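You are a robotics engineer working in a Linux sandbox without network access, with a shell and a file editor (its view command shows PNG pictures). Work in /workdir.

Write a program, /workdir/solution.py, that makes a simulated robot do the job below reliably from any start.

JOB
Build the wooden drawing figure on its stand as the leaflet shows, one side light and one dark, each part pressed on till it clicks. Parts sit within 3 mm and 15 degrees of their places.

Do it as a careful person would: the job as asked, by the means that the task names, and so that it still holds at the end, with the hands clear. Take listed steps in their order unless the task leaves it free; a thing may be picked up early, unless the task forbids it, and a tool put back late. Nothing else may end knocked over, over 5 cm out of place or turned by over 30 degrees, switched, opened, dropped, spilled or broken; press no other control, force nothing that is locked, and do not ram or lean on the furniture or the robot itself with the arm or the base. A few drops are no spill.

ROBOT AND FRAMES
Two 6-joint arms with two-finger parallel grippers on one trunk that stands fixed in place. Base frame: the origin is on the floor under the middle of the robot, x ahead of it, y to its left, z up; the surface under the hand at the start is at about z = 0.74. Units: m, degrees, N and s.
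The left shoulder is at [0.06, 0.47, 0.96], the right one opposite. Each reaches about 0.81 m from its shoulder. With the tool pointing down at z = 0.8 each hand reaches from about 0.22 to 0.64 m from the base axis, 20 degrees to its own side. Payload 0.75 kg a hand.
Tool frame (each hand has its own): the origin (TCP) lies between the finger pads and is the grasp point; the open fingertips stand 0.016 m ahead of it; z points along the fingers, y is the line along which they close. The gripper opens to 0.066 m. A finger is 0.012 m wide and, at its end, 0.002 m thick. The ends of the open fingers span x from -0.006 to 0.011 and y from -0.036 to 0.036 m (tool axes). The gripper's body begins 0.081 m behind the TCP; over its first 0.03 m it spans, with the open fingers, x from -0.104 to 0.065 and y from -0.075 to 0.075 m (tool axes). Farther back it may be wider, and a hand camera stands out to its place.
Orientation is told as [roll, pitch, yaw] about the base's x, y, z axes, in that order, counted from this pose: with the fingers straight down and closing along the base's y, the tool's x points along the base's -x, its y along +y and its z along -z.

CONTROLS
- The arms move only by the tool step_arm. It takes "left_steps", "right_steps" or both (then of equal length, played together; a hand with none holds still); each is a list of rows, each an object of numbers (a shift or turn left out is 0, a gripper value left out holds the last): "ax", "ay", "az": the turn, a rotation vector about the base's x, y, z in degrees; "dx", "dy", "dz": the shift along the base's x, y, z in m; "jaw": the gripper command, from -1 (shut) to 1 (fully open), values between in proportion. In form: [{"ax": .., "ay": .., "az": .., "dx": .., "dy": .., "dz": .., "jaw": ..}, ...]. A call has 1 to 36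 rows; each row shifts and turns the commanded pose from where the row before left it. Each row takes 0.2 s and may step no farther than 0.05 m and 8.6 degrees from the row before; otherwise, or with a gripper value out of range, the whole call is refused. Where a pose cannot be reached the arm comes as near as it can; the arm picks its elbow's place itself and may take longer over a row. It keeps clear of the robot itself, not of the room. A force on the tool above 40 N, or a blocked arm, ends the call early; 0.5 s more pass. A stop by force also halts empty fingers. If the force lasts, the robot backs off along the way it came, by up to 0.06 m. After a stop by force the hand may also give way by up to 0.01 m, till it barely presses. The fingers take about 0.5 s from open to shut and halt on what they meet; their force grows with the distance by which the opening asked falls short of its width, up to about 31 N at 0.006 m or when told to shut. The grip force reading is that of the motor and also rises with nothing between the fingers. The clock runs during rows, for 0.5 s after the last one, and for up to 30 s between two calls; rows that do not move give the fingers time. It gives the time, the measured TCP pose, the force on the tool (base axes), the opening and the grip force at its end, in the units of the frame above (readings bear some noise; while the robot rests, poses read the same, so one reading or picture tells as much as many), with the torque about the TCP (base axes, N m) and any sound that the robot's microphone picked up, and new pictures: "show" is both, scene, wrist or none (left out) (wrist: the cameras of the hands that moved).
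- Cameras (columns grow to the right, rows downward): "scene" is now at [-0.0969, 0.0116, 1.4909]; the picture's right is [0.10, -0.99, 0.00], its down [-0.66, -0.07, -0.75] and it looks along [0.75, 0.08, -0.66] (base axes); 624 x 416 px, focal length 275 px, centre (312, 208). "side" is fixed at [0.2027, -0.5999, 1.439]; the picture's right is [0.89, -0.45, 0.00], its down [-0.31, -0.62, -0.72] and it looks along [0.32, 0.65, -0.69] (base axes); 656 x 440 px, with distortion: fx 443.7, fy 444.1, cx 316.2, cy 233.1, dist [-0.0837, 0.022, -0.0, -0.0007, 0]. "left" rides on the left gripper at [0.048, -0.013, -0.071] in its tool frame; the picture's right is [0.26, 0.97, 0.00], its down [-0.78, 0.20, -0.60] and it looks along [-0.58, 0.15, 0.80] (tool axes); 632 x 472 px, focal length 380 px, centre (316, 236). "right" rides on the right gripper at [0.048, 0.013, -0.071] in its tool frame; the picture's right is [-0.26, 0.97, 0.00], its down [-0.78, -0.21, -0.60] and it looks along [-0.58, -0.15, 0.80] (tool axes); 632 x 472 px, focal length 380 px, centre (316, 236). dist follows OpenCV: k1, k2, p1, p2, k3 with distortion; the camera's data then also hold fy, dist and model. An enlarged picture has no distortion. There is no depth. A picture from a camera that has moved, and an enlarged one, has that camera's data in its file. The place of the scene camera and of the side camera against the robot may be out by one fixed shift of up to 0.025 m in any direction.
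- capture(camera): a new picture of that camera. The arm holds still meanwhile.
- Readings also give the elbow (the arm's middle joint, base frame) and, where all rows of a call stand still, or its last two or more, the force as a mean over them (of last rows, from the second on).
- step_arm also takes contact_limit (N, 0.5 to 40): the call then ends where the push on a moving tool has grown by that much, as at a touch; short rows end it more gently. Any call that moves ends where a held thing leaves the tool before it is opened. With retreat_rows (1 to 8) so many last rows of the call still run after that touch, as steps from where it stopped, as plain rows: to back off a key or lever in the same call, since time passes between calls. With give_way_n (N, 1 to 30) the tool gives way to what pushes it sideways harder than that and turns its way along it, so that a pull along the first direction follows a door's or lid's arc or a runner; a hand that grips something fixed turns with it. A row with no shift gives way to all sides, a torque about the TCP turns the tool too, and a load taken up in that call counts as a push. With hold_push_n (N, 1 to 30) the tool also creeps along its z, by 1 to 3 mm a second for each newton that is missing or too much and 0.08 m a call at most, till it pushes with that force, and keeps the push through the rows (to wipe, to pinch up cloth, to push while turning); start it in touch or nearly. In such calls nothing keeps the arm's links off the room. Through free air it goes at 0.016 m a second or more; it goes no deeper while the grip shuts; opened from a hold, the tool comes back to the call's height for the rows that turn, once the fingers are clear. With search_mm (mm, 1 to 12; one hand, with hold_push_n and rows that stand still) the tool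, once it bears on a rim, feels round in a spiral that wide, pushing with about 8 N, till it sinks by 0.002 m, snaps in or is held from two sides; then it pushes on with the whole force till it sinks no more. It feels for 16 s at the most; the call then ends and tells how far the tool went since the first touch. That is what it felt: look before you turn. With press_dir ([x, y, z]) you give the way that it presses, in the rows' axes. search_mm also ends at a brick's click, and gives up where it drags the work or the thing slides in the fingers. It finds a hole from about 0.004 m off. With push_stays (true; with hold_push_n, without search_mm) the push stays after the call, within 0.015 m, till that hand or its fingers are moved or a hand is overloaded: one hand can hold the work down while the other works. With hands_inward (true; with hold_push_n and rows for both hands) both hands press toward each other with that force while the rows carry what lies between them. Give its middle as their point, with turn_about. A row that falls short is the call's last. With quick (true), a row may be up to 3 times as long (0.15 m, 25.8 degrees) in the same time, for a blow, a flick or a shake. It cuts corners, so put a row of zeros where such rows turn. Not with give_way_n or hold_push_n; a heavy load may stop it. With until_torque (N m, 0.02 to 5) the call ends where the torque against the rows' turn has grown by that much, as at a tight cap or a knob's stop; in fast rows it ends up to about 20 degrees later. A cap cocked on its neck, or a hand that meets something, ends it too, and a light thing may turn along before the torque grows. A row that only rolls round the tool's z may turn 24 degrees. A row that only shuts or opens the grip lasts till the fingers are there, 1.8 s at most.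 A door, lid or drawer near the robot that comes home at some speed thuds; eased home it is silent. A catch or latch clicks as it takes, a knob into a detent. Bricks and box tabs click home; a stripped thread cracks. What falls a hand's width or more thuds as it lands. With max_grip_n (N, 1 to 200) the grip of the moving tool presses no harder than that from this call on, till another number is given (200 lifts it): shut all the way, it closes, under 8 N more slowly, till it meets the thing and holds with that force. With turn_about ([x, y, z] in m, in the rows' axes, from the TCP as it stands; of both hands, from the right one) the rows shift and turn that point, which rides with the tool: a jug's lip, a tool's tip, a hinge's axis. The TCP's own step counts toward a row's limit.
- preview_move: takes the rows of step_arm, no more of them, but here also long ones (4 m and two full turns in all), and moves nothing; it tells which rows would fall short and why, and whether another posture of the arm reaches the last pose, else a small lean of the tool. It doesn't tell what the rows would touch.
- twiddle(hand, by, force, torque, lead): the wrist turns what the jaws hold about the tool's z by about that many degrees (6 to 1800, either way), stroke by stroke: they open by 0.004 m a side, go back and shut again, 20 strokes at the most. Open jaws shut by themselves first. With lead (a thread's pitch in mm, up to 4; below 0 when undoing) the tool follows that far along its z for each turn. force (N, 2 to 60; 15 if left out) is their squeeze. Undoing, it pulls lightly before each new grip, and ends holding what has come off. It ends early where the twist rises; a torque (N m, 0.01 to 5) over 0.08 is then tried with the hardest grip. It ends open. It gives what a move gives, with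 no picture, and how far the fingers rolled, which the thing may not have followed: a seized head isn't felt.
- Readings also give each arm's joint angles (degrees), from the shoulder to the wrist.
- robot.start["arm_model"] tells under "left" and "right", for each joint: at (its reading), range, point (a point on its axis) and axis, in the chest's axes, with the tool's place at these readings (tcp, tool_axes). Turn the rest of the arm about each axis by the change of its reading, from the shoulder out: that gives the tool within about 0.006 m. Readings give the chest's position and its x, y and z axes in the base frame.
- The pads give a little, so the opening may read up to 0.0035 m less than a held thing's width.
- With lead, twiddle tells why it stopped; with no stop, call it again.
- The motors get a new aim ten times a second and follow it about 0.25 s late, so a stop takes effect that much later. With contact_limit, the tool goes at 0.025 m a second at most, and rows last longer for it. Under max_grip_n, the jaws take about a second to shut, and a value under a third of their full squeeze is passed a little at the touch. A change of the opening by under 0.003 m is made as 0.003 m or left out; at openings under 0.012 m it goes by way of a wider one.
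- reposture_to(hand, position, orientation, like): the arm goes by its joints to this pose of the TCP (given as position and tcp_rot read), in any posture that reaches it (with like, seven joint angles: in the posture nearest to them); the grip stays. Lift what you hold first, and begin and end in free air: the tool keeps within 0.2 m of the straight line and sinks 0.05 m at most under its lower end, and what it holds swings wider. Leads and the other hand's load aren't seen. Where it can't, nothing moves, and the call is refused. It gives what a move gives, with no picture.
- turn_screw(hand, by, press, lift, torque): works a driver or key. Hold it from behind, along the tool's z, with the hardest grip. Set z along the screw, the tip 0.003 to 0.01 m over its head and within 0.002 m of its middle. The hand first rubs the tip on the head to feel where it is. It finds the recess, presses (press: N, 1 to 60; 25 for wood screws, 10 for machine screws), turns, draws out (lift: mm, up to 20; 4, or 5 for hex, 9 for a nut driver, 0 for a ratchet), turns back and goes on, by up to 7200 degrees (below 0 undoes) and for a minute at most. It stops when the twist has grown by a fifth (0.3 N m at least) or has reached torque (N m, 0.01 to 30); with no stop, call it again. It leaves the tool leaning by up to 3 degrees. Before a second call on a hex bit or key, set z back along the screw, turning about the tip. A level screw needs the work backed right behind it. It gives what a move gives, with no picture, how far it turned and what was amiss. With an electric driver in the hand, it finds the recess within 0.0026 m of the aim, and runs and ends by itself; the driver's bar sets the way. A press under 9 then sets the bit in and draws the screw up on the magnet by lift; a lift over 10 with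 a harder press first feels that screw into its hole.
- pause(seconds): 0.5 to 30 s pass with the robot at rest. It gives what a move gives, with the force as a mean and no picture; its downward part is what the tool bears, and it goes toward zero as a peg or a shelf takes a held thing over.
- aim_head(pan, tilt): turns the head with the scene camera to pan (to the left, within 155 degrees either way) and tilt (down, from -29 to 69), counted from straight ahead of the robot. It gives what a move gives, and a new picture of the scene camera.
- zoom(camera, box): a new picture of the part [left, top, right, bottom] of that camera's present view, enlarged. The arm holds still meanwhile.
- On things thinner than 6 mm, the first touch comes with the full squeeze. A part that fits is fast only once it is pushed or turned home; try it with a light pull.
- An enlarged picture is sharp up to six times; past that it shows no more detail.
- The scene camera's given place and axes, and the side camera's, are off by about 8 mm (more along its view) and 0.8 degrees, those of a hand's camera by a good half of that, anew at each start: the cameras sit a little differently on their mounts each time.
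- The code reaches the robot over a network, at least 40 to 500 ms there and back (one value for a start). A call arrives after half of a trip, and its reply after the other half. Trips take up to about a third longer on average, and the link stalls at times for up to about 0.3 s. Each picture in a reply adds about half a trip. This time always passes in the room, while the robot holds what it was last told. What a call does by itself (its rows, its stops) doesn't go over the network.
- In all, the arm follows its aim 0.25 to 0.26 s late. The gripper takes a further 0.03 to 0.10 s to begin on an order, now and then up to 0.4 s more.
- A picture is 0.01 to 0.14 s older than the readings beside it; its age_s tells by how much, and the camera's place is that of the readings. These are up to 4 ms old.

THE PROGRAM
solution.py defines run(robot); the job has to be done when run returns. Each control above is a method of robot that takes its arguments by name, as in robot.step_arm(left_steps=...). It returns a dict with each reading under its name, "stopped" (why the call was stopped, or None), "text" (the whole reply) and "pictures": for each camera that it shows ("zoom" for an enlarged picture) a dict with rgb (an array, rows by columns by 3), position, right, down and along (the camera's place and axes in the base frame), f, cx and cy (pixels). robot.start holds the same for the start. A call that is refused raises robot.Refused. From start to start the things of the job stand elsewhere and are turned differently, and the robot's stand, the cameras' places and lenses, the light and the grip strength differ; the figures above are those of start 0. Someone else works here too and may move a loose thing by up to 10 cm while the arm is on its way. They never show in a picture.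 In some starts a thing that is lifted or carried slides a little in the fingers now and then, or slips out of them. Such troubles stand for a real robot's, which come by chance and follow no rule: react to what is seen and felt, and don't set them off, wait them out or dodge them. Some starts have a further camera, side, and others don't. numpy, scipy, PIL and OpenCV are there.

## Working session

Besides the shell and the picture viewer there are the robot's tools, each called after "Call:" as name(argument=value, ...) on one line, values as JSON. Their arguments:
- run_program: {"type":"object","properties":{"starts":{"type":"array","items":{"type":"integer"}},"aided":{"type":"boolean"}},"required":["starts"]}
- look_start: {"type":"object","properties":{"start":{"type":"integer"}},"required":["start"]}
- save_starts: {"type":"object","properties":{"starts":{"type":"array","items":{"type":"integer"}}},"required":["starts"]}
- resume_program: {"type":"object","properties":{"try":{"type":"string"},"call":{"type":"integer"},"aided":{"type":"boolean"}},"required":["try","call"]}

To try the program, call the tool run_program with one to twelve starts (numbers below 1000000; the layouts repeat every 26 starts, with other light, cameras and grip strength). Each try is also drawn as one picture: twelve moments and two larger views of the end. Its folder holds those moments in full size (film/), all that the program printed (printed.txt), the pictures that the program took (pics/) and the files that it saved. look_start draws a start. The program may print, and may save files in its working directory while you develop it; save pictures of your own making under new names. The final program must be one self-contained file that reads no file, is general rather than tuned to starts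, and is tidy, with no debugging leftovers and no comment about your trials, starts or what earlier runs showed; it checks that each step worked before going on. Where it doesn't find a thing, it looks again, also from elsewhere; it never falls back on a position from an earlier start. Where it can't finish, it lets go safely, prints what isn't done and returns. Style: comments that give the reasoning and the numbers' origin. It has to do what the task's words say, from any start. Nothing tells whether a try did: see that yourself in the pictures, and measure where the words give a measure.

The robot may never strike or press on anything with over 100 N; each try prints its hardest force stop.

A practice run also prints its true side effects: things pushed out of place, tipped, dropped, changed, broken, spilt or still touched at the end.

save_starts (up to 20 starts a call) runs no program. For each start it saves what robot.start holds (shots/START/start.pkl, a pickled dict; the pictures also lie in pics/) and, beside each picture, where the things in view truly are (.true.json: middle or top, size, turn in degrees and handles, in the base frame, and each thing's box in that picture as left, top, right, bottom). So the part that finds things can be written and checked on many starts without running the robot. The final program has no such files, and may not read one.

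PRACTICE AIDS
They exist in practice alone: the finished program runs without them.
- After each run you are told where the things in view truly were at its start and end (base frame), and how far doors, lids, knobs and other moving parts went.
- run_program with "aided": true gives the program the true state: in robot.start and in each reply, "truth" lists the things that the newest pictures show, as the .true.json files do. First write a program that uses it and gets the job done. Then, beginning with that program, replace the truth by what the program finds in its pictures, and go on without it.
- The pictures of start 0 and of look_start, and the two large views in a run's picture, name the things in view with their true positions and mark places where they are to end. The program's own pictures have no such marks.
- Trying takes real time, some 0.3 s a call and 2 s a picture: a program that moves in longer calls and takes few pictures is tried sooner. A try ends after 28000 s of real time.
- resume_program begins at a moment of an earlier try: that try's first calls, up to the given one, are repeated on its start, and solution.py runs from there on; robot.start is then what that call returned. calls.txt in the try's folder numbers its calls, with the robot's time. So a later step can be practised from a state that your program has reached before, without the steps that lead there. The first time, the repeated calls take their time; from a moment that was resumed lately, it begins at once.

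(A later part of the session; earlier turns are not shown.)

View /workdir/start0/pics/000_scene.png

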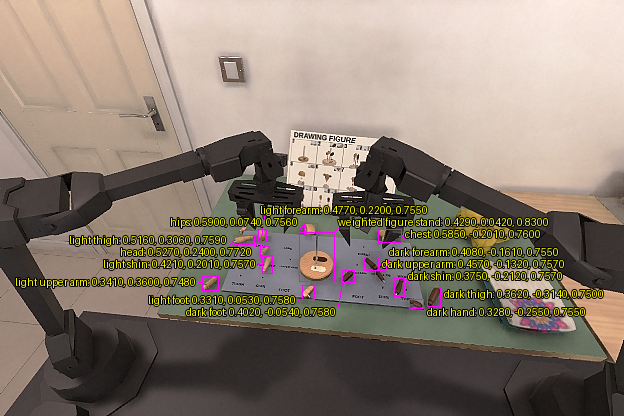

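```bash
cd /workdir && grep -nE "STEP (hips|chest|light hand|dark hand)|BUILT (hips|chest|light hand|dark hand)" runs/03[12]*/log.txt | cut -c1-170; awk '/STEP hips/{p=1} /STEP head/{p=0} p' runs/032_start30/log.txt | grep -E "STEP|closed|held|push|eased|heard|BUILT|tips|dip|down" | cut -c1-200
```

```text
runs/031_start4/log.txt:187:c240 747s 125p STEP dark hand left 29.94 False True [-6.0 -0.2 -8.0] [-8.0 -1.2 5.9]
runs/031_start4/log.txt:196:c265 799s 133p STEP hips left 6.21 False False [-0.8 -0.4 -10.0] [8.6 5.0 -0.9]
runs/031_start9/log.txt:151:c237 661s 121p STEP dark hand right 7.28 False True [-0.0 0.0 -10.0] [8.2 -5.8 -0.0]
runs/031_start9/log.txt:316:c445 1071s 157p STEP hips left 2.52 True False [9.9 0.2 -1.7] [-1.7 -0.0 -9.9]
runs/031_start9/log.txt:358:c496 1176s 164p BUILT hips 0 [0.0 0.0 1.5]
runs/031_start9/log.txt:359:c496 1177s 165p STEP chest right 7.07 False False [4.1 7.2 -5.6] [-2.8 -4.8 -8.3]
runs/031_start9/log.txt:370:c523 1247s 168p STEP chest right 1.07 True False [-0.2 8.8 -4.7] [0.2 -4.7 -8.8]
runs/031_start9/log.txt:406:c575 1379s 175p BUILT chest 0 [0.0 0.0 0.6]
runs/032_start28/log.txt:6:c9 86s 39p STEP chest left 6.49 False False [7.0 2.0 0.0] [4.1 7.2 -5.6] [-2.8 -4.8 -8.3]
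runs/032_start28/log.txt:98:c199 683s 112p STEP chest left 6.49 False False [0.0 0.0 0.0] [-0.0 -0.0 -10.0] [-5.0 -8.7 0.0]
runs/032_start28/log.txt:153:c309 1021s 173p STEP chest left 3.98 False False [0.0 0.0 0.0] [-5.2 -3.0 -8.0] [-6.9 -4.0 6.0]
runs/032_start28/log.txt:307:c627 2384s 477p STEP chest left 4.06 False False [0.0 0.0 0.0] [-2.2 -1.3 -9.7] [-8.4 -4.8 2.6]
runs/032_start28/log.txt:318:c648 2472s 501p STEP chest left 3.98 False False [0.0 0.0 0.0] [-4.1 -7.2 -5.6] [2.8 4.8 -8.3]
runs/032_start30/log.txt:415:c602 1686s 150p STEP hips left 4.49 False False [0.0 0.0 0.0] [-2.3 -4.1 -8.8] [4.4 7.6 -4.7]
runs/032_start30/log.txt:426:c624 1761s 154p STEP hips left 1.51 True False [0.0 0.0 0.0] [9.4 0.0 -3.4] [-3.4 -0.0 -9.4]
runs/032_start30/log.txt:462:c670 1901s 161p BUILT hips 0 [0.0 -0.0 -0.7]
runs/032_start30/log.txt:463:c670 1903s 162p STEP chest right 9.21 False False [0.0 0.0 0.0] [0.0 8.3 -5.6] [-0.0 -5.6 -8.3]
runs/032_start30/log.txt:474:c693 1975s 165p STEP chest right 3.33 True False [0.0 0.0 0.0] [-0.0 7.7 -6.4] [-0.1 6.4 7.7]
runs/032_start30/log.txt:504:c731 2095s 173p BUILT chest 0 [0.0 -0.0 1.0]
runs/032_start30/log.txt:730:c1004 2776s 226p STEP light hand left 5.01 True False [5.3 -6.6 0.0] [8.8 0.2 -4.7] [-4.7 -0.2 -8.8]
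runs/032_start30/log.txt:740:c1028 2823s 231p STEP light hand left 7.26 True False [0.0 0.0 0.0] [10.0 0.3 -0.1] [0.0 0.0 10.0]
runs/032_start30/log.txt:801:c1093 2948s 242p BUILT light hand 0 [-0.0 0.0 -3.0]
runs/032_start30/log.txt:802:c1093 2949s 243p STEP dark hand left 28.75 False True [0.0 0.0 0.0] [5.0 -3.7 -7.8] [5.8 -5.3 6.2]
runs/032_start30/log.txt:820:c1137 3041s 254p STEP dark hand left 13.02 True False [-5.5 7.2 0.0] [9.7 0.2 2.5] [2.5 0.0 -9.7]
runs/032_start30/log.txt:863:c1188 3121s 262p BUILT dark hand 0 [-0.0 -0.0 1.8]
runs/032_start35/log.txt:396:c511 1817s 124p STEP hips left 1.94 True False [3.0 10.5 0.0] [9.9 0.2 -1.4] [-1.4 0.0 -9.9]
runs/032_start35/log.txt:406:c535 1893s 129p STEP hips left 1.72 True False [0.0 0.0 0.0] [9.5 0.2 -3.1] [-3.1 0.0 -9.5]
runs/032_start35/log.txt:464:c624 2225s 144p STEP hips left 1.58 True False [0.0 0.0 0.0] [9.5 0.4 -3.1] [-3.1 -0.1 -9.5]
runs/032_start35/log.txt:475:c646 2289s 149p STEP hips left 1.86 True False [-8.9 -1.0 0.0] [9.5 0.4 -3.1] [-3.1 -0.1 -9.5]
runs/032_start35/log.txt:481:c656 2326s 154p STEP hips left 2.55 True False [-9.0 -1.0 0.0] [9.9 0.4 -1.5] [1.5 0.0 9.9]
runs/032_start37/log.txt:10:c11 106s 39p STEP chest right 27.71 False False [10.2 -1.1 12.0] [-3.8 6.6 -6.4] [3.2 -5.6 -7.7]
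runs/032_start37/log.txt:18:c33 158s 48p STEP chest right 29.39 False False [0.3 -21.4 11.9] [-3.5 6.0 -7.2] [3.6 -6.2 -6.9]
runs/032_start37/log.txt:26:c54 208s 59p STEP chest right 33.39 False False [0.2 -11.5 12.0] [-3.5 6.0 -7.2] [3.6 -6.2 -6.9]
runs/032_start37/log.txt:39:c82 306s 86p STEP hips left 3.90 False False [-4.6 -21.6 0.0] [0.0 5.9 -8.1] [-0.0 -8.1 -5.9]
runs/032_start37/log.txt:47:c103 358s 91p STEP hips left 7.82 False False [-4.4 -24.3 0.0] [-2.9 -5.1 -8.1] [4.0 7.0 -5.9]
c602 1686s 150p STEP hips left 4.49 False False [0.0 0.0 0.0] [-2.3 -4.1 -8.8] [4.4 7.6 -4.7]
c611 1715s 152p miss [1.0 0.4 -1.7] [0.4 0.2 -0.5] tips 2.21 [2.4 -5.0 5.0 3.5 -4.5 -1.3]
c613 1723s 152p closed 32.50 33.97
c615 1729s 152p held d256 hi:0.75 [-0.7 -0.1 -1.9] [-3.7 1.4 5.4] 32.50 1
c620 1748s 153p put down 1 [0.2 -0.7 2.3] [-9.5 5.4 10.4]
c624 1761s 154p STEP hips left 1.51 True False [0.0 0.0 0.0] [9.4 0.0 -3.4] [-3.4 -0.0 -9.4]
c632 1784s 155p miss [1.3 0.1 -1.1] [0.2 -0.3 -0.0] tips 4.45 [3.3 -4.4 4.8 2.4 -3.5 0.5]
c634 1789s 155p closed 59.50 60.52
c636 1795s 155p held d263 hi:0.77 [-0.8 0.9 -0.4] [-7.4 -0.8 -0.7] 59.50 1
c641 1832s 158p held d266 hi:0.76 [0.1 0.1 -0.2] [-0.1 0.0 -0.2] 59.30 1
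c651 1858s 159p held d270 hi:0.76 [0.0 0.0 0.0] [-0.1 -0.2 0.0] 59.30 1
c657 1872s 160p held d274 hi:0.74 [0.1 0.0 0.1] [-0.1 -0.6 0.1] 59.20 1
c660 1879s 160p dip [0.7 -0.1 7.3] [-1.3 2.1 2.9]
c661 1881s 160p down [-0.1 0.0 1.7] [0.9 0.0 4.2]
c662 1883s 161p held d278 hi:0.80 [0.1 0.0 -0.0] [-0.3 -0.3 0.3] 59.20 1
c664 1888s 161p tips 2.91
c665 1891s 161p reply step_arm None ['heard: snap']
c665 1891s 161p push 3 [1.2 0.2 0.1] [-1.3 2.2 7.5] 59.10
c666 1893s 161p eased [2.2 0.4 0.1] [1.1 -4.0 1.5]
c670 1901s 161p BUILT hips 0 [0.0 -0.0 -0.7]
c670 1903s 162p STEP chest right 9.21 False False [0.0 0.0 0.0] [0.0 8.3 -5.6] [-0.0 -5.6 -8.3]
c680 1932s 164p miss [1.7 -0.1 0.7] [0.5 0.1 -0.1] tips 3.89 [1.6 0.4 -2.5 0.6 -0.9 0.6]
c682 1939s 164p closed 43.10 46.85
c684 1944s 164p held d285 ch:0.89 [-2.7 -0.6 -1.5] [1.9 1.2 0.3] 43.10 1
c689 1965s 165p put down 0 [-0.4 -0.9 -0.5] [-8.6 -0.7 10.2]
c693 1975s 165p STEP chest right 3.33 True False [0.0 0.0 0.0] [-0.0 7.7 -6.4] [-0.1 6.4 7.7]
c701 1996s 166p miss [0.3 -0.1 -0.5] [0.2 -0.0 0.2] tips 39.34 [2.4 1.3 -4.2 1.8 -0.3 -0.4]
c703 2001s 166p closed 29.90 30.46
c705 2007s 167p held d292 ch:0.62 [-0.3 0.4 -0.4] [-2.2 1.1 -3.0] 29.90 1
c711 2045s 169p held d295 ch:0.59 [-0.2 -0.1 -0.0] [-0.2 0.1 -0.1] 29.90 1
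c718 2064s 171p held d299 ch:0.61 [0.0 0.0 -0.1] [0.0 0.2 0.1] 29.90 1
c721 2071s 172p dip [0.5 -0.7 5.9] [2.2 1.3 1.9]
c722 2075s 172p down [0.7 -1.1 3.1] [-13.4 -14.2 -2.3]
c723 2077s 172p held d303 ch:0.61 [-0.0 -0.0 -0.0] [0.0 0.1 0.1] 29.90 1
c725 2082s 173p tips 39.16
c726 2086s 173p reply step_arm None ['heard: snap']
c726 2086s 173p push 3 [0.2 0.4 0.5] [4.6 3.1 7.2] 29.90
c727 2088s 173p eased [-0.2 0.6 0.6] [11.5 10.1 7.6]
c731 2095s 173p BUILT chest 0 [0.0 -0.0 1.0]
```

```bash
cd /workdir && awk '/STEP chest/{p=1} /STEP head/{p=0} p' runs/031_start9/log.txt | grep -E "STEP|closed|held|push|eased|heard|BUILT|tips|dip|down" | cut -c1-200; grep -h "push\|BUILT" runs/032_start30/log.txt runs/032_start35/log.txt | cut -d' ' -f4- | cut -c1-60 | tr '\n' '|' | fold -w 220
```

```text
c496 1177s 165p STEP chest right 7.07 False False [4.1 7.2 -5.6] [-2.8 -4.8 -8.3]
c510 1209s 166p miss [1.6 0.4 -1.4] [-0.2 0.5 -0.9] tips 3.16 [1.8 1.8 -2.9 0.9 0.1 0.1]
c512 1213s 166p closed 43.50 46.70
c514 1217s 166p held d204 ch:0.76 [-1.9 0.7 0.2] [-4.1 1.0 3.9] 43.50 1
c519 1241s 167p put down 1 [-0.6 -0.8 -1.7] [-7.2 -1.2 4.0]
c523 1247s 168p STEP chest right 1.07 True False [-0.2 8.8 -4.7] [0.2 -4.7 -8.8]
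c534 1275s 169p miss [-0.2 0.6 -0.5] [0.1 0.3 0.3] tips 41.24 [3.3 2.4 -3.8 1.8 -0.4 -0.2]
c536 1281s 169p closed 30.90 30.58
c538 1285s 169p held d211 ch:0.66 [0.3 -0.2 0.1] [0.9 0.4 -0.4] 30.90 1
c543 1315s 171p held d213 ch:0.63 [0.1 0.2 -0.0] [-0.0 -0.0 -0.3] 30.90 1
c554 1340s 173p held d217 ch:0.64 [-0.1 0.0 0.3] [0.1 0.0 -0.3] 30.90 1
c562 1352s 174p held d221 ch:0.63 [-0.1 -0.0 0.0] [-0.2 -0.1 -0.0] 30.90 1
c565 1357s 174p dip [-0.4 0.5 5.5] [-4.2 -2.5 3.2]
c566 1359s 174p down [-0.1 0.3 0.9] [-6.3 -4.1 1.7]
c567 1361s 175p held d225 ch:0.64 [-0.0 0.1 0.0] [0.0 0.6 -0.1] 30.70 1
c569 1364s 175p tips 41.31
c570 1367s 175p push 3 [0.4 0.7 0.4] [2.1 1.0 6.7] 30.70
c571 1370s 175p reply step_arm None ['heard: snap']
c571 1370s 175p push 6 [-0.4 0.9 -0.5] [-0.8 -1.8 9.8] 30.70
c572 1372s 175p eased [-0.6 0.9 -0.5] [-3.5 -2.7 1.6]
c575 1379s 175p BUILT chest 0 [0.0 0.0 0.6]
push 3 [-0.2 -0.4 0.7] [-3.8 0.0 8.4] 16.40|BUILT light foot 0 [0.0 0.0 -2.8]|push 3 [-0.2 -0.0 0.7] [-3.8 5.6 9.5] 16.60|push 6 [-0.2 -0.3 -0.2] [-3.2 4.5 10.7] 16.60|BUILT dark foot 0 [0.0 0.0 2.3]|push 3 [0.6 0.6 1.3]
 [-1.4 -0.3 7.1] 15.90|push 6 [0.5 0.8 0.2] [-0.2 0.3 9.2] 15.80|BUILT light shin 0 [0.0 -0.0 -0.0]|push 3 [0.8 -0.1 0.5] [-5.7 -5.3 9.9] 15.50|push 6 [1.0 -0.4 -0.5] [-6.5 -5.6 11.2] 15.50|BUILT dark shin 0 [0.0 0.0 -0.
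0]|push 3 [0.4 0.8 0.4] [-1.9 1.8 7.4] 19.10|push 6 [0.4 0.9 -0.4] [-0.9 1.0 9.3] 19.10|BUILT light thigh 0 [0.0 0.0 0.0]|push 3 [-0.1 0.2 0.3] [-2.4 -3.5 7.6] 19.10|push 6 [-0.3 -0.2 -0.8] [-6.4 -5.8 10.8] 19.10|BUILT d
ark thigh 0 [0.0 0.0 -0.0]|push 3 [1.2 0.2 0.1] [-1.3 2.2 7.5] 59.10|BUILT hips 0 [0.0 -0.0 -0.7]|push 3 [0.2 0.4 0.5] [4.6 3.1 7.2] 29.90|BUILT chest 0 [0.0 -0.0 1.0]|push 3 [0.9 0.6 1.4] [-9.1 5.9 4.9] 27.20|push 6 [1.
9 1.1 1.0] [-1.2 2.2 10.9] 27.20|BUILT head 0 [0.0 -0.0 -0.0]|push 3 [1.1 0.4 0.6] [-6.8 4.0 4.2] 14.00|push 6 [1.2 0.5 -0.4] [-4.4 3.1 8.6] 14.00|BUILT light upper arm 0 [-0.0 -0.0 -0.0]|push 3 [-0.5 -0.3 0.8] [-4.5 -3.
5 6.2] 16.00|push 6 [0.1 -0.4 -0.1] [-9.6 -6.9 6.3] 16.00|BUILT dark upper arm 0 [-0.0 0.0 -0.0]|push 3 [1.1 1.2 0.7] [-4.0 1.8 6.3] 11.00|push 6 [0.4 1.4 -0.3] [-6.0 3.6 9.5] 11.00|BUILT light forearm 0 [0.0 0.0 -0.0]|p
ush 3 [-0.4 0.4 0.6] [-8.0 -8.8 6.2] 11.00|push 6 [-0.9 0.6 0.0] [-8.8 -7.4 9.7] 11.00|BUILT dark forearm 0 [-0.0 -0.0 0.0]|push 3 [1.5 0.7 1.7] [-3.2 5.7 7.2] 16.90|push 6 [1.6 0.7 0.3] [-2.5 3.3 9.1] 16.80|BUILT light 
hand 0 [-0.0 0.0 -3.0]|push 3 [0.1 -0.3 1.2] [-2.2 4.7 5.1] 16.70|push 6 [0.3 -0.2 0.4] [-0.1 2.6 8.9] 16.70|BUILT dark hand 0 [-0.0 -0.0 1.8]|push 3 [0.6 -0.3 0.7] [-1.7 3.1 8.3] 16.40|push 6 [1.0 -0.2 0.1] [-2.5 4.1 11
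.5] 16.30|push 9 [0.9 -0.2 -0.0] [-2.5 5.2 16.0] 16.30|push 12 [0.9 -0.0 0.0] [-6.3 10.0 20.2] 16.30|push 15 [0.8 0.0 -0.0] [-6.5 12.3 24.0] 16.30|BUILT light foot 0 [-0.0 0.0 -0.2]|push 3 [0.3 -1.2 0.2] [-3.2 -5.3 6.7] 
16.20|BUILT dark foot 0 [-0.0 0.0 -0.4]|push 3 [-0.8 0.3 0.6] [-5.8 5.4 9.4] 15.20|push 6 [-0.5 0.3 0.3] [-4.5 5.0 12.1] 15.20|push 9 [-0.2 0.3 0.2] [-5.4 5.4 14.5] 15.20|push 12 [-0.5 -0.1 -2.8] [-4.7 3.7 15.8] 15.00|pu
sh 15 [-3.3 -0.8 -12.6] [5.1 -2.7 13.7] 13.40|BUILT light shin 0 [0.0 -0.0 -0.0]|push 3 [1.1 0.2 0.4] [-3.4 -2.3 7.9] 14.30|push 6 [1.0 -0.1 -0.3] [-3.6 -4.3 13.0] 14.30|push 9 [0.7 -0.0 -0.4] [-1.2 -1.0 15.4] 14.40|push
 12 [0.7 -0.1 -0.4] [-6.1 -3.9 19.3] 14.40|push 15 [3.0 -1.4 -10.7] [4.3 2.0 13.5] 12.70|BUILT dark shin 0 [-0.0 -0.0 0.0]|push 3 [0.0 0.0 -0.1] [-8.3 5.4 7.9] 19.40|BUILT light thigh 0 [0.0 0.0 0.0]|push 3 [-0.0 -0.0 0.
4] [-2.2 -1.7 6.0] 19.10|push 6 [0.3 0.1 -0.4] [-2.3 -1.2 8.4] 19.00|BUILT dark thigh 0 [-0.0 -0.0 0.0]|
```

```bash
cd /workdir && grep -E "push|BUILT|heard|eased|dip|down \[|sight" runs/032_start35/log.txt | head -75 | cut -c1-130
```

```text
c74 307s 55p sight [-0.6 -27.8 49.2] [-3.3 -1.0 1.6] inhand [0.7 -0.2 -1.9] [1.1 0.7 -1.2] off [7.6 4.2 -4.9] [-0.9 2.2 0.7] site 
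c81 324s 55p sight [1.6 1.8 13.1] [0.4 -1.9 -1.1] inhand [-0.1 -0.0 -0.2] [1.9 -0.5 -0.8] off [8.2 4.7 -5.0] [-0.9 2.1 0.7] site [
c86 336s 56p sight [1.1 1.2 13.1] [0.5 -1.9 -1.2] inhand [-0.1 0.0 0.1] [0.1 -0.1 -0.1] off [8.3 4.7 -4.9] [-0.9 2.0 0.8] site [46
c87 340s 56p dip [0.3 0.3 6.6] [-1.8 5.8 4.1]
c88 343s 56p down [0.4 0.0 1.2] [-3.5 7.6 5.6]
c91 351s 56p sight [0.6 -0.3 1.2] [-0.3 -0.8 -0.2] inhand [-0.0 -0.1 -0.2] [-0.7 0.7 0.1] off [8.7 4.4 -5.0] [-1.1 1.9 0.5] site [
c92 354s 56p push 3 [0.6 -0.3 0.7] [-1.7 3.1 8.3] 16.40
c93 356s 56p push 6 [1.0 -0.2 0.1] [-2.5 4.1 11.5] 16.30
c94 359s 56p push 9 [0.9 -0.2 -0.0] [-2.5 5.2 16.0] 16.30
c95 361s 56p push 12 [0.9 -0.0 0.0] [-6.3 10.0 20.2] 16.30
c96 363s 56p push 15 [0.8 0.0 -0.0] [-6.5 12.3 24.0] 16.30
c97 367s 56p eased [0.9 -0.2 0.1] [-3.5 7.5 3.2]
c100 375s 57p sight [1.0 -0.4 0.4] [-0.6 -1.4 -0.2] inhand [0.1 -0.0 -0.3] [0.7 0.1 -0.4] off [9.0 4.5 -5.0] [-1.1 1.9 0.6] site [
c101 379s 57p reply step_arm None ['heard: snap']
c104 385s 57p BUILT light foot 0 [-0.0 0.0 -0.2]
c147 537s 67p sight [1.5 -28.8 58.7] [-1.5 1.8 -2.5] inhand [0.7 -0.3 -1.6] [-0.5 1.1 2.5] off [-2.9 4.4 -1.5] [-2.5 0.8 -0.5] sit
c153 553s 68p sight [-1.6 -0.8 14.0] [-0.3 0.7 -0.2] inhand [0.4 0.2 -0.8] [-0.8 0.3 0.4] off [-3.5 4.9 -1.9] [-2.2 0.9 -0.4] site
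c158 566s 68p sight [-1.7 -0.2 13.0] [-0.8 1.3 0.2] inhand [0.1 0.1 -0.4] [-0.5 0.1 0.1] off [-3.6 4.9 -1.9] [-2.2 0.9 -0.4] site 
c165 585s 68p sight [-1.1 0.9 13.4] [-1.1 0.7 0.2] inhand [-0.1 -0.1 0.1] [0.1 0.2 -0.0] off [-3.6 4.8 -1.9] [-2.3 0.9 -0.4] site 
c166 588s 69p dip [-0.6 0.1 7.4] [0.4 0.9 4.4]
c167 591s 69p down [-0.7 0.2 7.3] [-10.0 -13.4 10.7]
c170 600s 69p sight [-0.3 0.3 7.5] [-0.3 -0.4 -1.4] inhand [0.1 -0.1 0.0] [1.3 -0.6 0.1] off [-3.5 4.9 -2.3] [-2.2 0.9 -0.3] site 
c176 615s 69p sight [-2.9 1.3 15.4] [-0.3 0.5 0.5] inhand [-0.1 -0.0 0.1] [-0.4 -0.4 0.1] off [-3.6 4.8 -2.0] [-2.2 0.9 -0.4] site
c177 619s 69p dip [-0.5 -0.1 6.6] [-4.8 -7.2 5.2]
c178 622s 70p down [-0.6 -0.1 6.4] [-11.4 -13.7 11.3]
c181 629s 70p sight [-0.4 -0.4 6.7] [-0.1 -1.0 -0.4] inhand [0.2 0.0 -0.2] [0.8 -0.3 0.2] off [-3.6 4.6 -2.0] [-2.2 0.8 -0.2] site
c182 633s 70p reply step_arm None ['heard: snap']
c182 633s 70p push 3 [0.3 -1.2 0.2] [-3.2 -5.3 6.7] 16.20
c183 636s 70p eased [0.3 -1.4 0.0] [-1.3 -4.3 2.8]
c187 646s 70p BUILT dark foot 0 [-0.0 0.0 -0.4]
c229 817s 86p sight [-39.5 -1.4 44.4] [-0.4 0.7 1.8] inhand [-0.0 0.0 0.1] [-0.1 0.1 -0.2] off [12.2 0.1 7.5] [-1.0 -1.7 0.8] site
c235 833s 86p sight [2.5 1.7 13.6] [0.0 -0.7 -1.0] inhand [0.0 0.0 0.2] [-0.3 -1.1 0.0] off [12.6 -0.0 7.3] [0.0 -1.3 1.7] site [4
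c240 845s 87p sight [1.8 1.5 13.5] [-0.5 -0.4 -0.9] inhand [0.0 0.0 0.0] [-0.4 -0.3 -0.1] off [12.2 0.0 7.9] [0.3 -1.0 1.6] site [
c244 856s 87p sight [1.5 1.2 13.9] [-0.7 0.1 2.2] inhand [-0.1 -0.0 -0.1] [-0.3 0.8 -0.3] off [11.7 0.3 7.4] [-2.1 -1.5 0.8] site 
c245 859s 87p dip [-0.9 -0.3 5.7] [-4.1 3.8 5.2]
c246 862s 87p down [1.5 1.2 4.6] [-8.2 6.5 8.1]
c249 871s 88p sight [0.9 0.9 5.1] [-2.1 3.9 1.5] inhand [-0.0 -0.1 -0.5] [0.0 2.6 -0.5] off [12.1 -0.0 7.7] [-1.7 -1.2 1.0] site [
c256 887s 88p sight [1.2 2.0 14.1] [-0.3 -0.1 0.8] inhand [-0.0 0.0 0.1] [-0.3 -0.3 -0.1] off [12.2 0.7 7.8] [-2.1 -1.3 1.2] site 
c257 889s 88p dip [-1.2 0.6 6.1] [-1.9 1.2 4.7]
c258 890s 88p down [2.1 0.9 4.7] [-8.7 7.7 7.6]
c261 899s 89p sight [0.4 0.8 5.1] [-1.2 5.1 0.3] inhand [0.2 -0.1 -0.6] [-0.1 2.5 -0.4] off [12.6 0.8 8.2] [-1.4 -1.1 1.3] site [4
c262 902s 89p push 3 [-0.8 0.3 0.6] [-5.8 5.4 9.4] 15.20
c263 904s 89p push 6 [-0.5 0.3 0.3] [-4.5 5.0 12.1] 15.20
c264 906s 89p push 9 [-0.2 0.3 0.2] [-5.4 5.4 14.5] 15.20
c265 907s 89p push 12 [-0.5 -0.1 -2.8] [-4.7 3.7 15.8] 15.00
c266 909s 89p reply step_arm None ['heard: snap']
c266 909s 89p push 15 [-3.3 -0.8 -12.6] [5.1 -2.7 13.7] 13.40
c267 912s 89p eased [-3.4 -1.1 -12.6] [-2.4 0.7 1.5]
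c271 919s 89p BUILT light shin 0 [0.0 -0.0 -0.0]
c291 1002s 94p sight [34.6 -5.9 49.3] [0.9 -0.4 0.2] inhand [0.1 0.1 -0.5] [0.4 1.5 0.3] off [-4.2 -6.7 -7.5] [0.6 1.8 -1.5] site 
c299 1026s 94p sight [-2.0 2.2 14.7] [-0.3 0.3 -0.0] inhand [-0.1 -0.1 0.3] [-0.0 -0.7 -0.3] off [-3.6 -6.6 -7.0] [0.2 2.4 -1.2] s
c310 1052s 95p sight [-1.0 0.9 13.3] [-0.6 0.1 -0.1] inhand [-0.0 -0.0 -0.0] [-0.0 0.3 -0.1] off [-3.7 -7.0 -6.7] [0.3 2.3 -1.2] s
c311 1055s 95p dip [1.1 1.3 7.0] [-0.5 -0.2 4.2]
c312 1057s 95p down [-1.3 1.8 6.4] [-7.8 -5.9 7.6]
c315 1067s 96p sight [-0.1 1.5 6.6] [-2.4 -4.3 0.5] inhand [0.2 -0.0 -0.5] [0.0 3.0 0.7] off [-3.5 -6.7 -7.3] [-0.2 2.3 -1.5] site
c321 1087s 96p sight [-1.3 2.0 15.2] [0.0 -0.5 -0.6] inhand [0.1 0.0 -0.3] [0.2 0.6 -0.0] off [-4.1 -6.2 -7.3] [0.0 2.4 -1.2] site
c322 1090s 96p dip [0.3 0.5 6.4] [-1.5 -0.2 2.7]
c323 1092s 96p down [-1.8 1.1 5.0] [-8.7 -4.8 8.5]
c326 1103s 97p sight [0.1 0.7 5.7] [-2.4 -5.2 0.5] inhand [0.1 -0.0 -0.6] [-0.2 3.8 0.9] off [-3.7 -6.1 -7.8] [-0.7 2.3 -1.5] site
c327 1107s 97p push 3 [1.1 0.2 0.4] [-3.4 -2.3 7.9] 14.30
c328 1110s 97p push 6 [1.0 -0.1 -0.3] [-3.6 -4.3 13.0] 14.30
c329 1113s 97p push 9 [0.7 -0.0 -0.4] [-1.2 -1.0 15.4] 14.40
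c330 1115s 97p push 12 [0.7 -0.1 -0.4] [-6.1 -3.9 19.3] 14.40
c331 1119s 97p reply step_arm None ['heard: snap']
c331 1119s 97p push 15 [3.0 -1.4 -10.7] [4.3 2.0 13.5] 12.70
c332 1122s 97p eased [2.8 -1.4 -10.8] [-3.7 -2.0 5.6]
c336 1130s 97p BUILT dark shin 0 [-0.0 -0.0 0.0]
c357 1237s 101p sight [-41.6 4.3 30.6] [1.3 -0.0 0.2] inhand [-0.0 0.0 0.2] [-0.4 -0.0 -0.0] off [12.5 2.2 7.6] [-0.9 -2.0 2.9] si
c363 1261s 102p sight [2.1 1.1 14.8] [-0.7 -0.2 -0.9] inhand [0.0 -0.1 -0.1] [-0.1 -0.4 0.2] off [13.0 2.0 7.8] [-0.1 -2.0 2.2] si
c367 1276s 103p sight [1.4 1.6 11.6] [-0.8 0.1 -3.2] inhand [-0.0 0.0 -0.0] [-0.2 -0.1 0.0] off [13.6 2.4 7.4] [2.7 -1.9 2.5] site
c376 1305s 103p sight [1.4 0.6 12.8] [-1.0 0.2 -3.2] inhand [0.0 -0.0 -0.0] [-0.2 -0.0 0.1] off [14.1 2.3 7.7] [3.2 -1.8 2.3] site
c380 1320s 104p sight [1.4 0.9 11.3] [-0.8 0.2 -3.8] inhand [-0.0 0.0 0.1] [0.0 0.0 -0.0] off [13.8 2.4 7.5] [3.7 -2.1 2.8] site [
c387 1346s 105p sight [1.3 0.5 13.0] [-0.9 0.3 -3.0] inhand [0.0 -0.1 -0.1] [-0.3 -0.1 0.1] off [13.5 2.3 7.9] [3.0 -1.8 2.5] site
c395 1369s 105p sight [1.3 1.0 12.1] [-0.6 0.5 -1.3] inhand [-0.0 0.1 0.1] [-0.2 0.2 -0.2] off [12.8 2.6 7.1] [1.7 -1.7 2.8] site 
c439 1566s 114p sight [-34.7 -1.1 45.7] [1.3 -0.2 0.9] inhand [0.0 -0.0 0.0] [-0.1 -0.2 -0.0] off [6.6 -0.3 9.3] [-2.1 -1.9 1.9] s
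```

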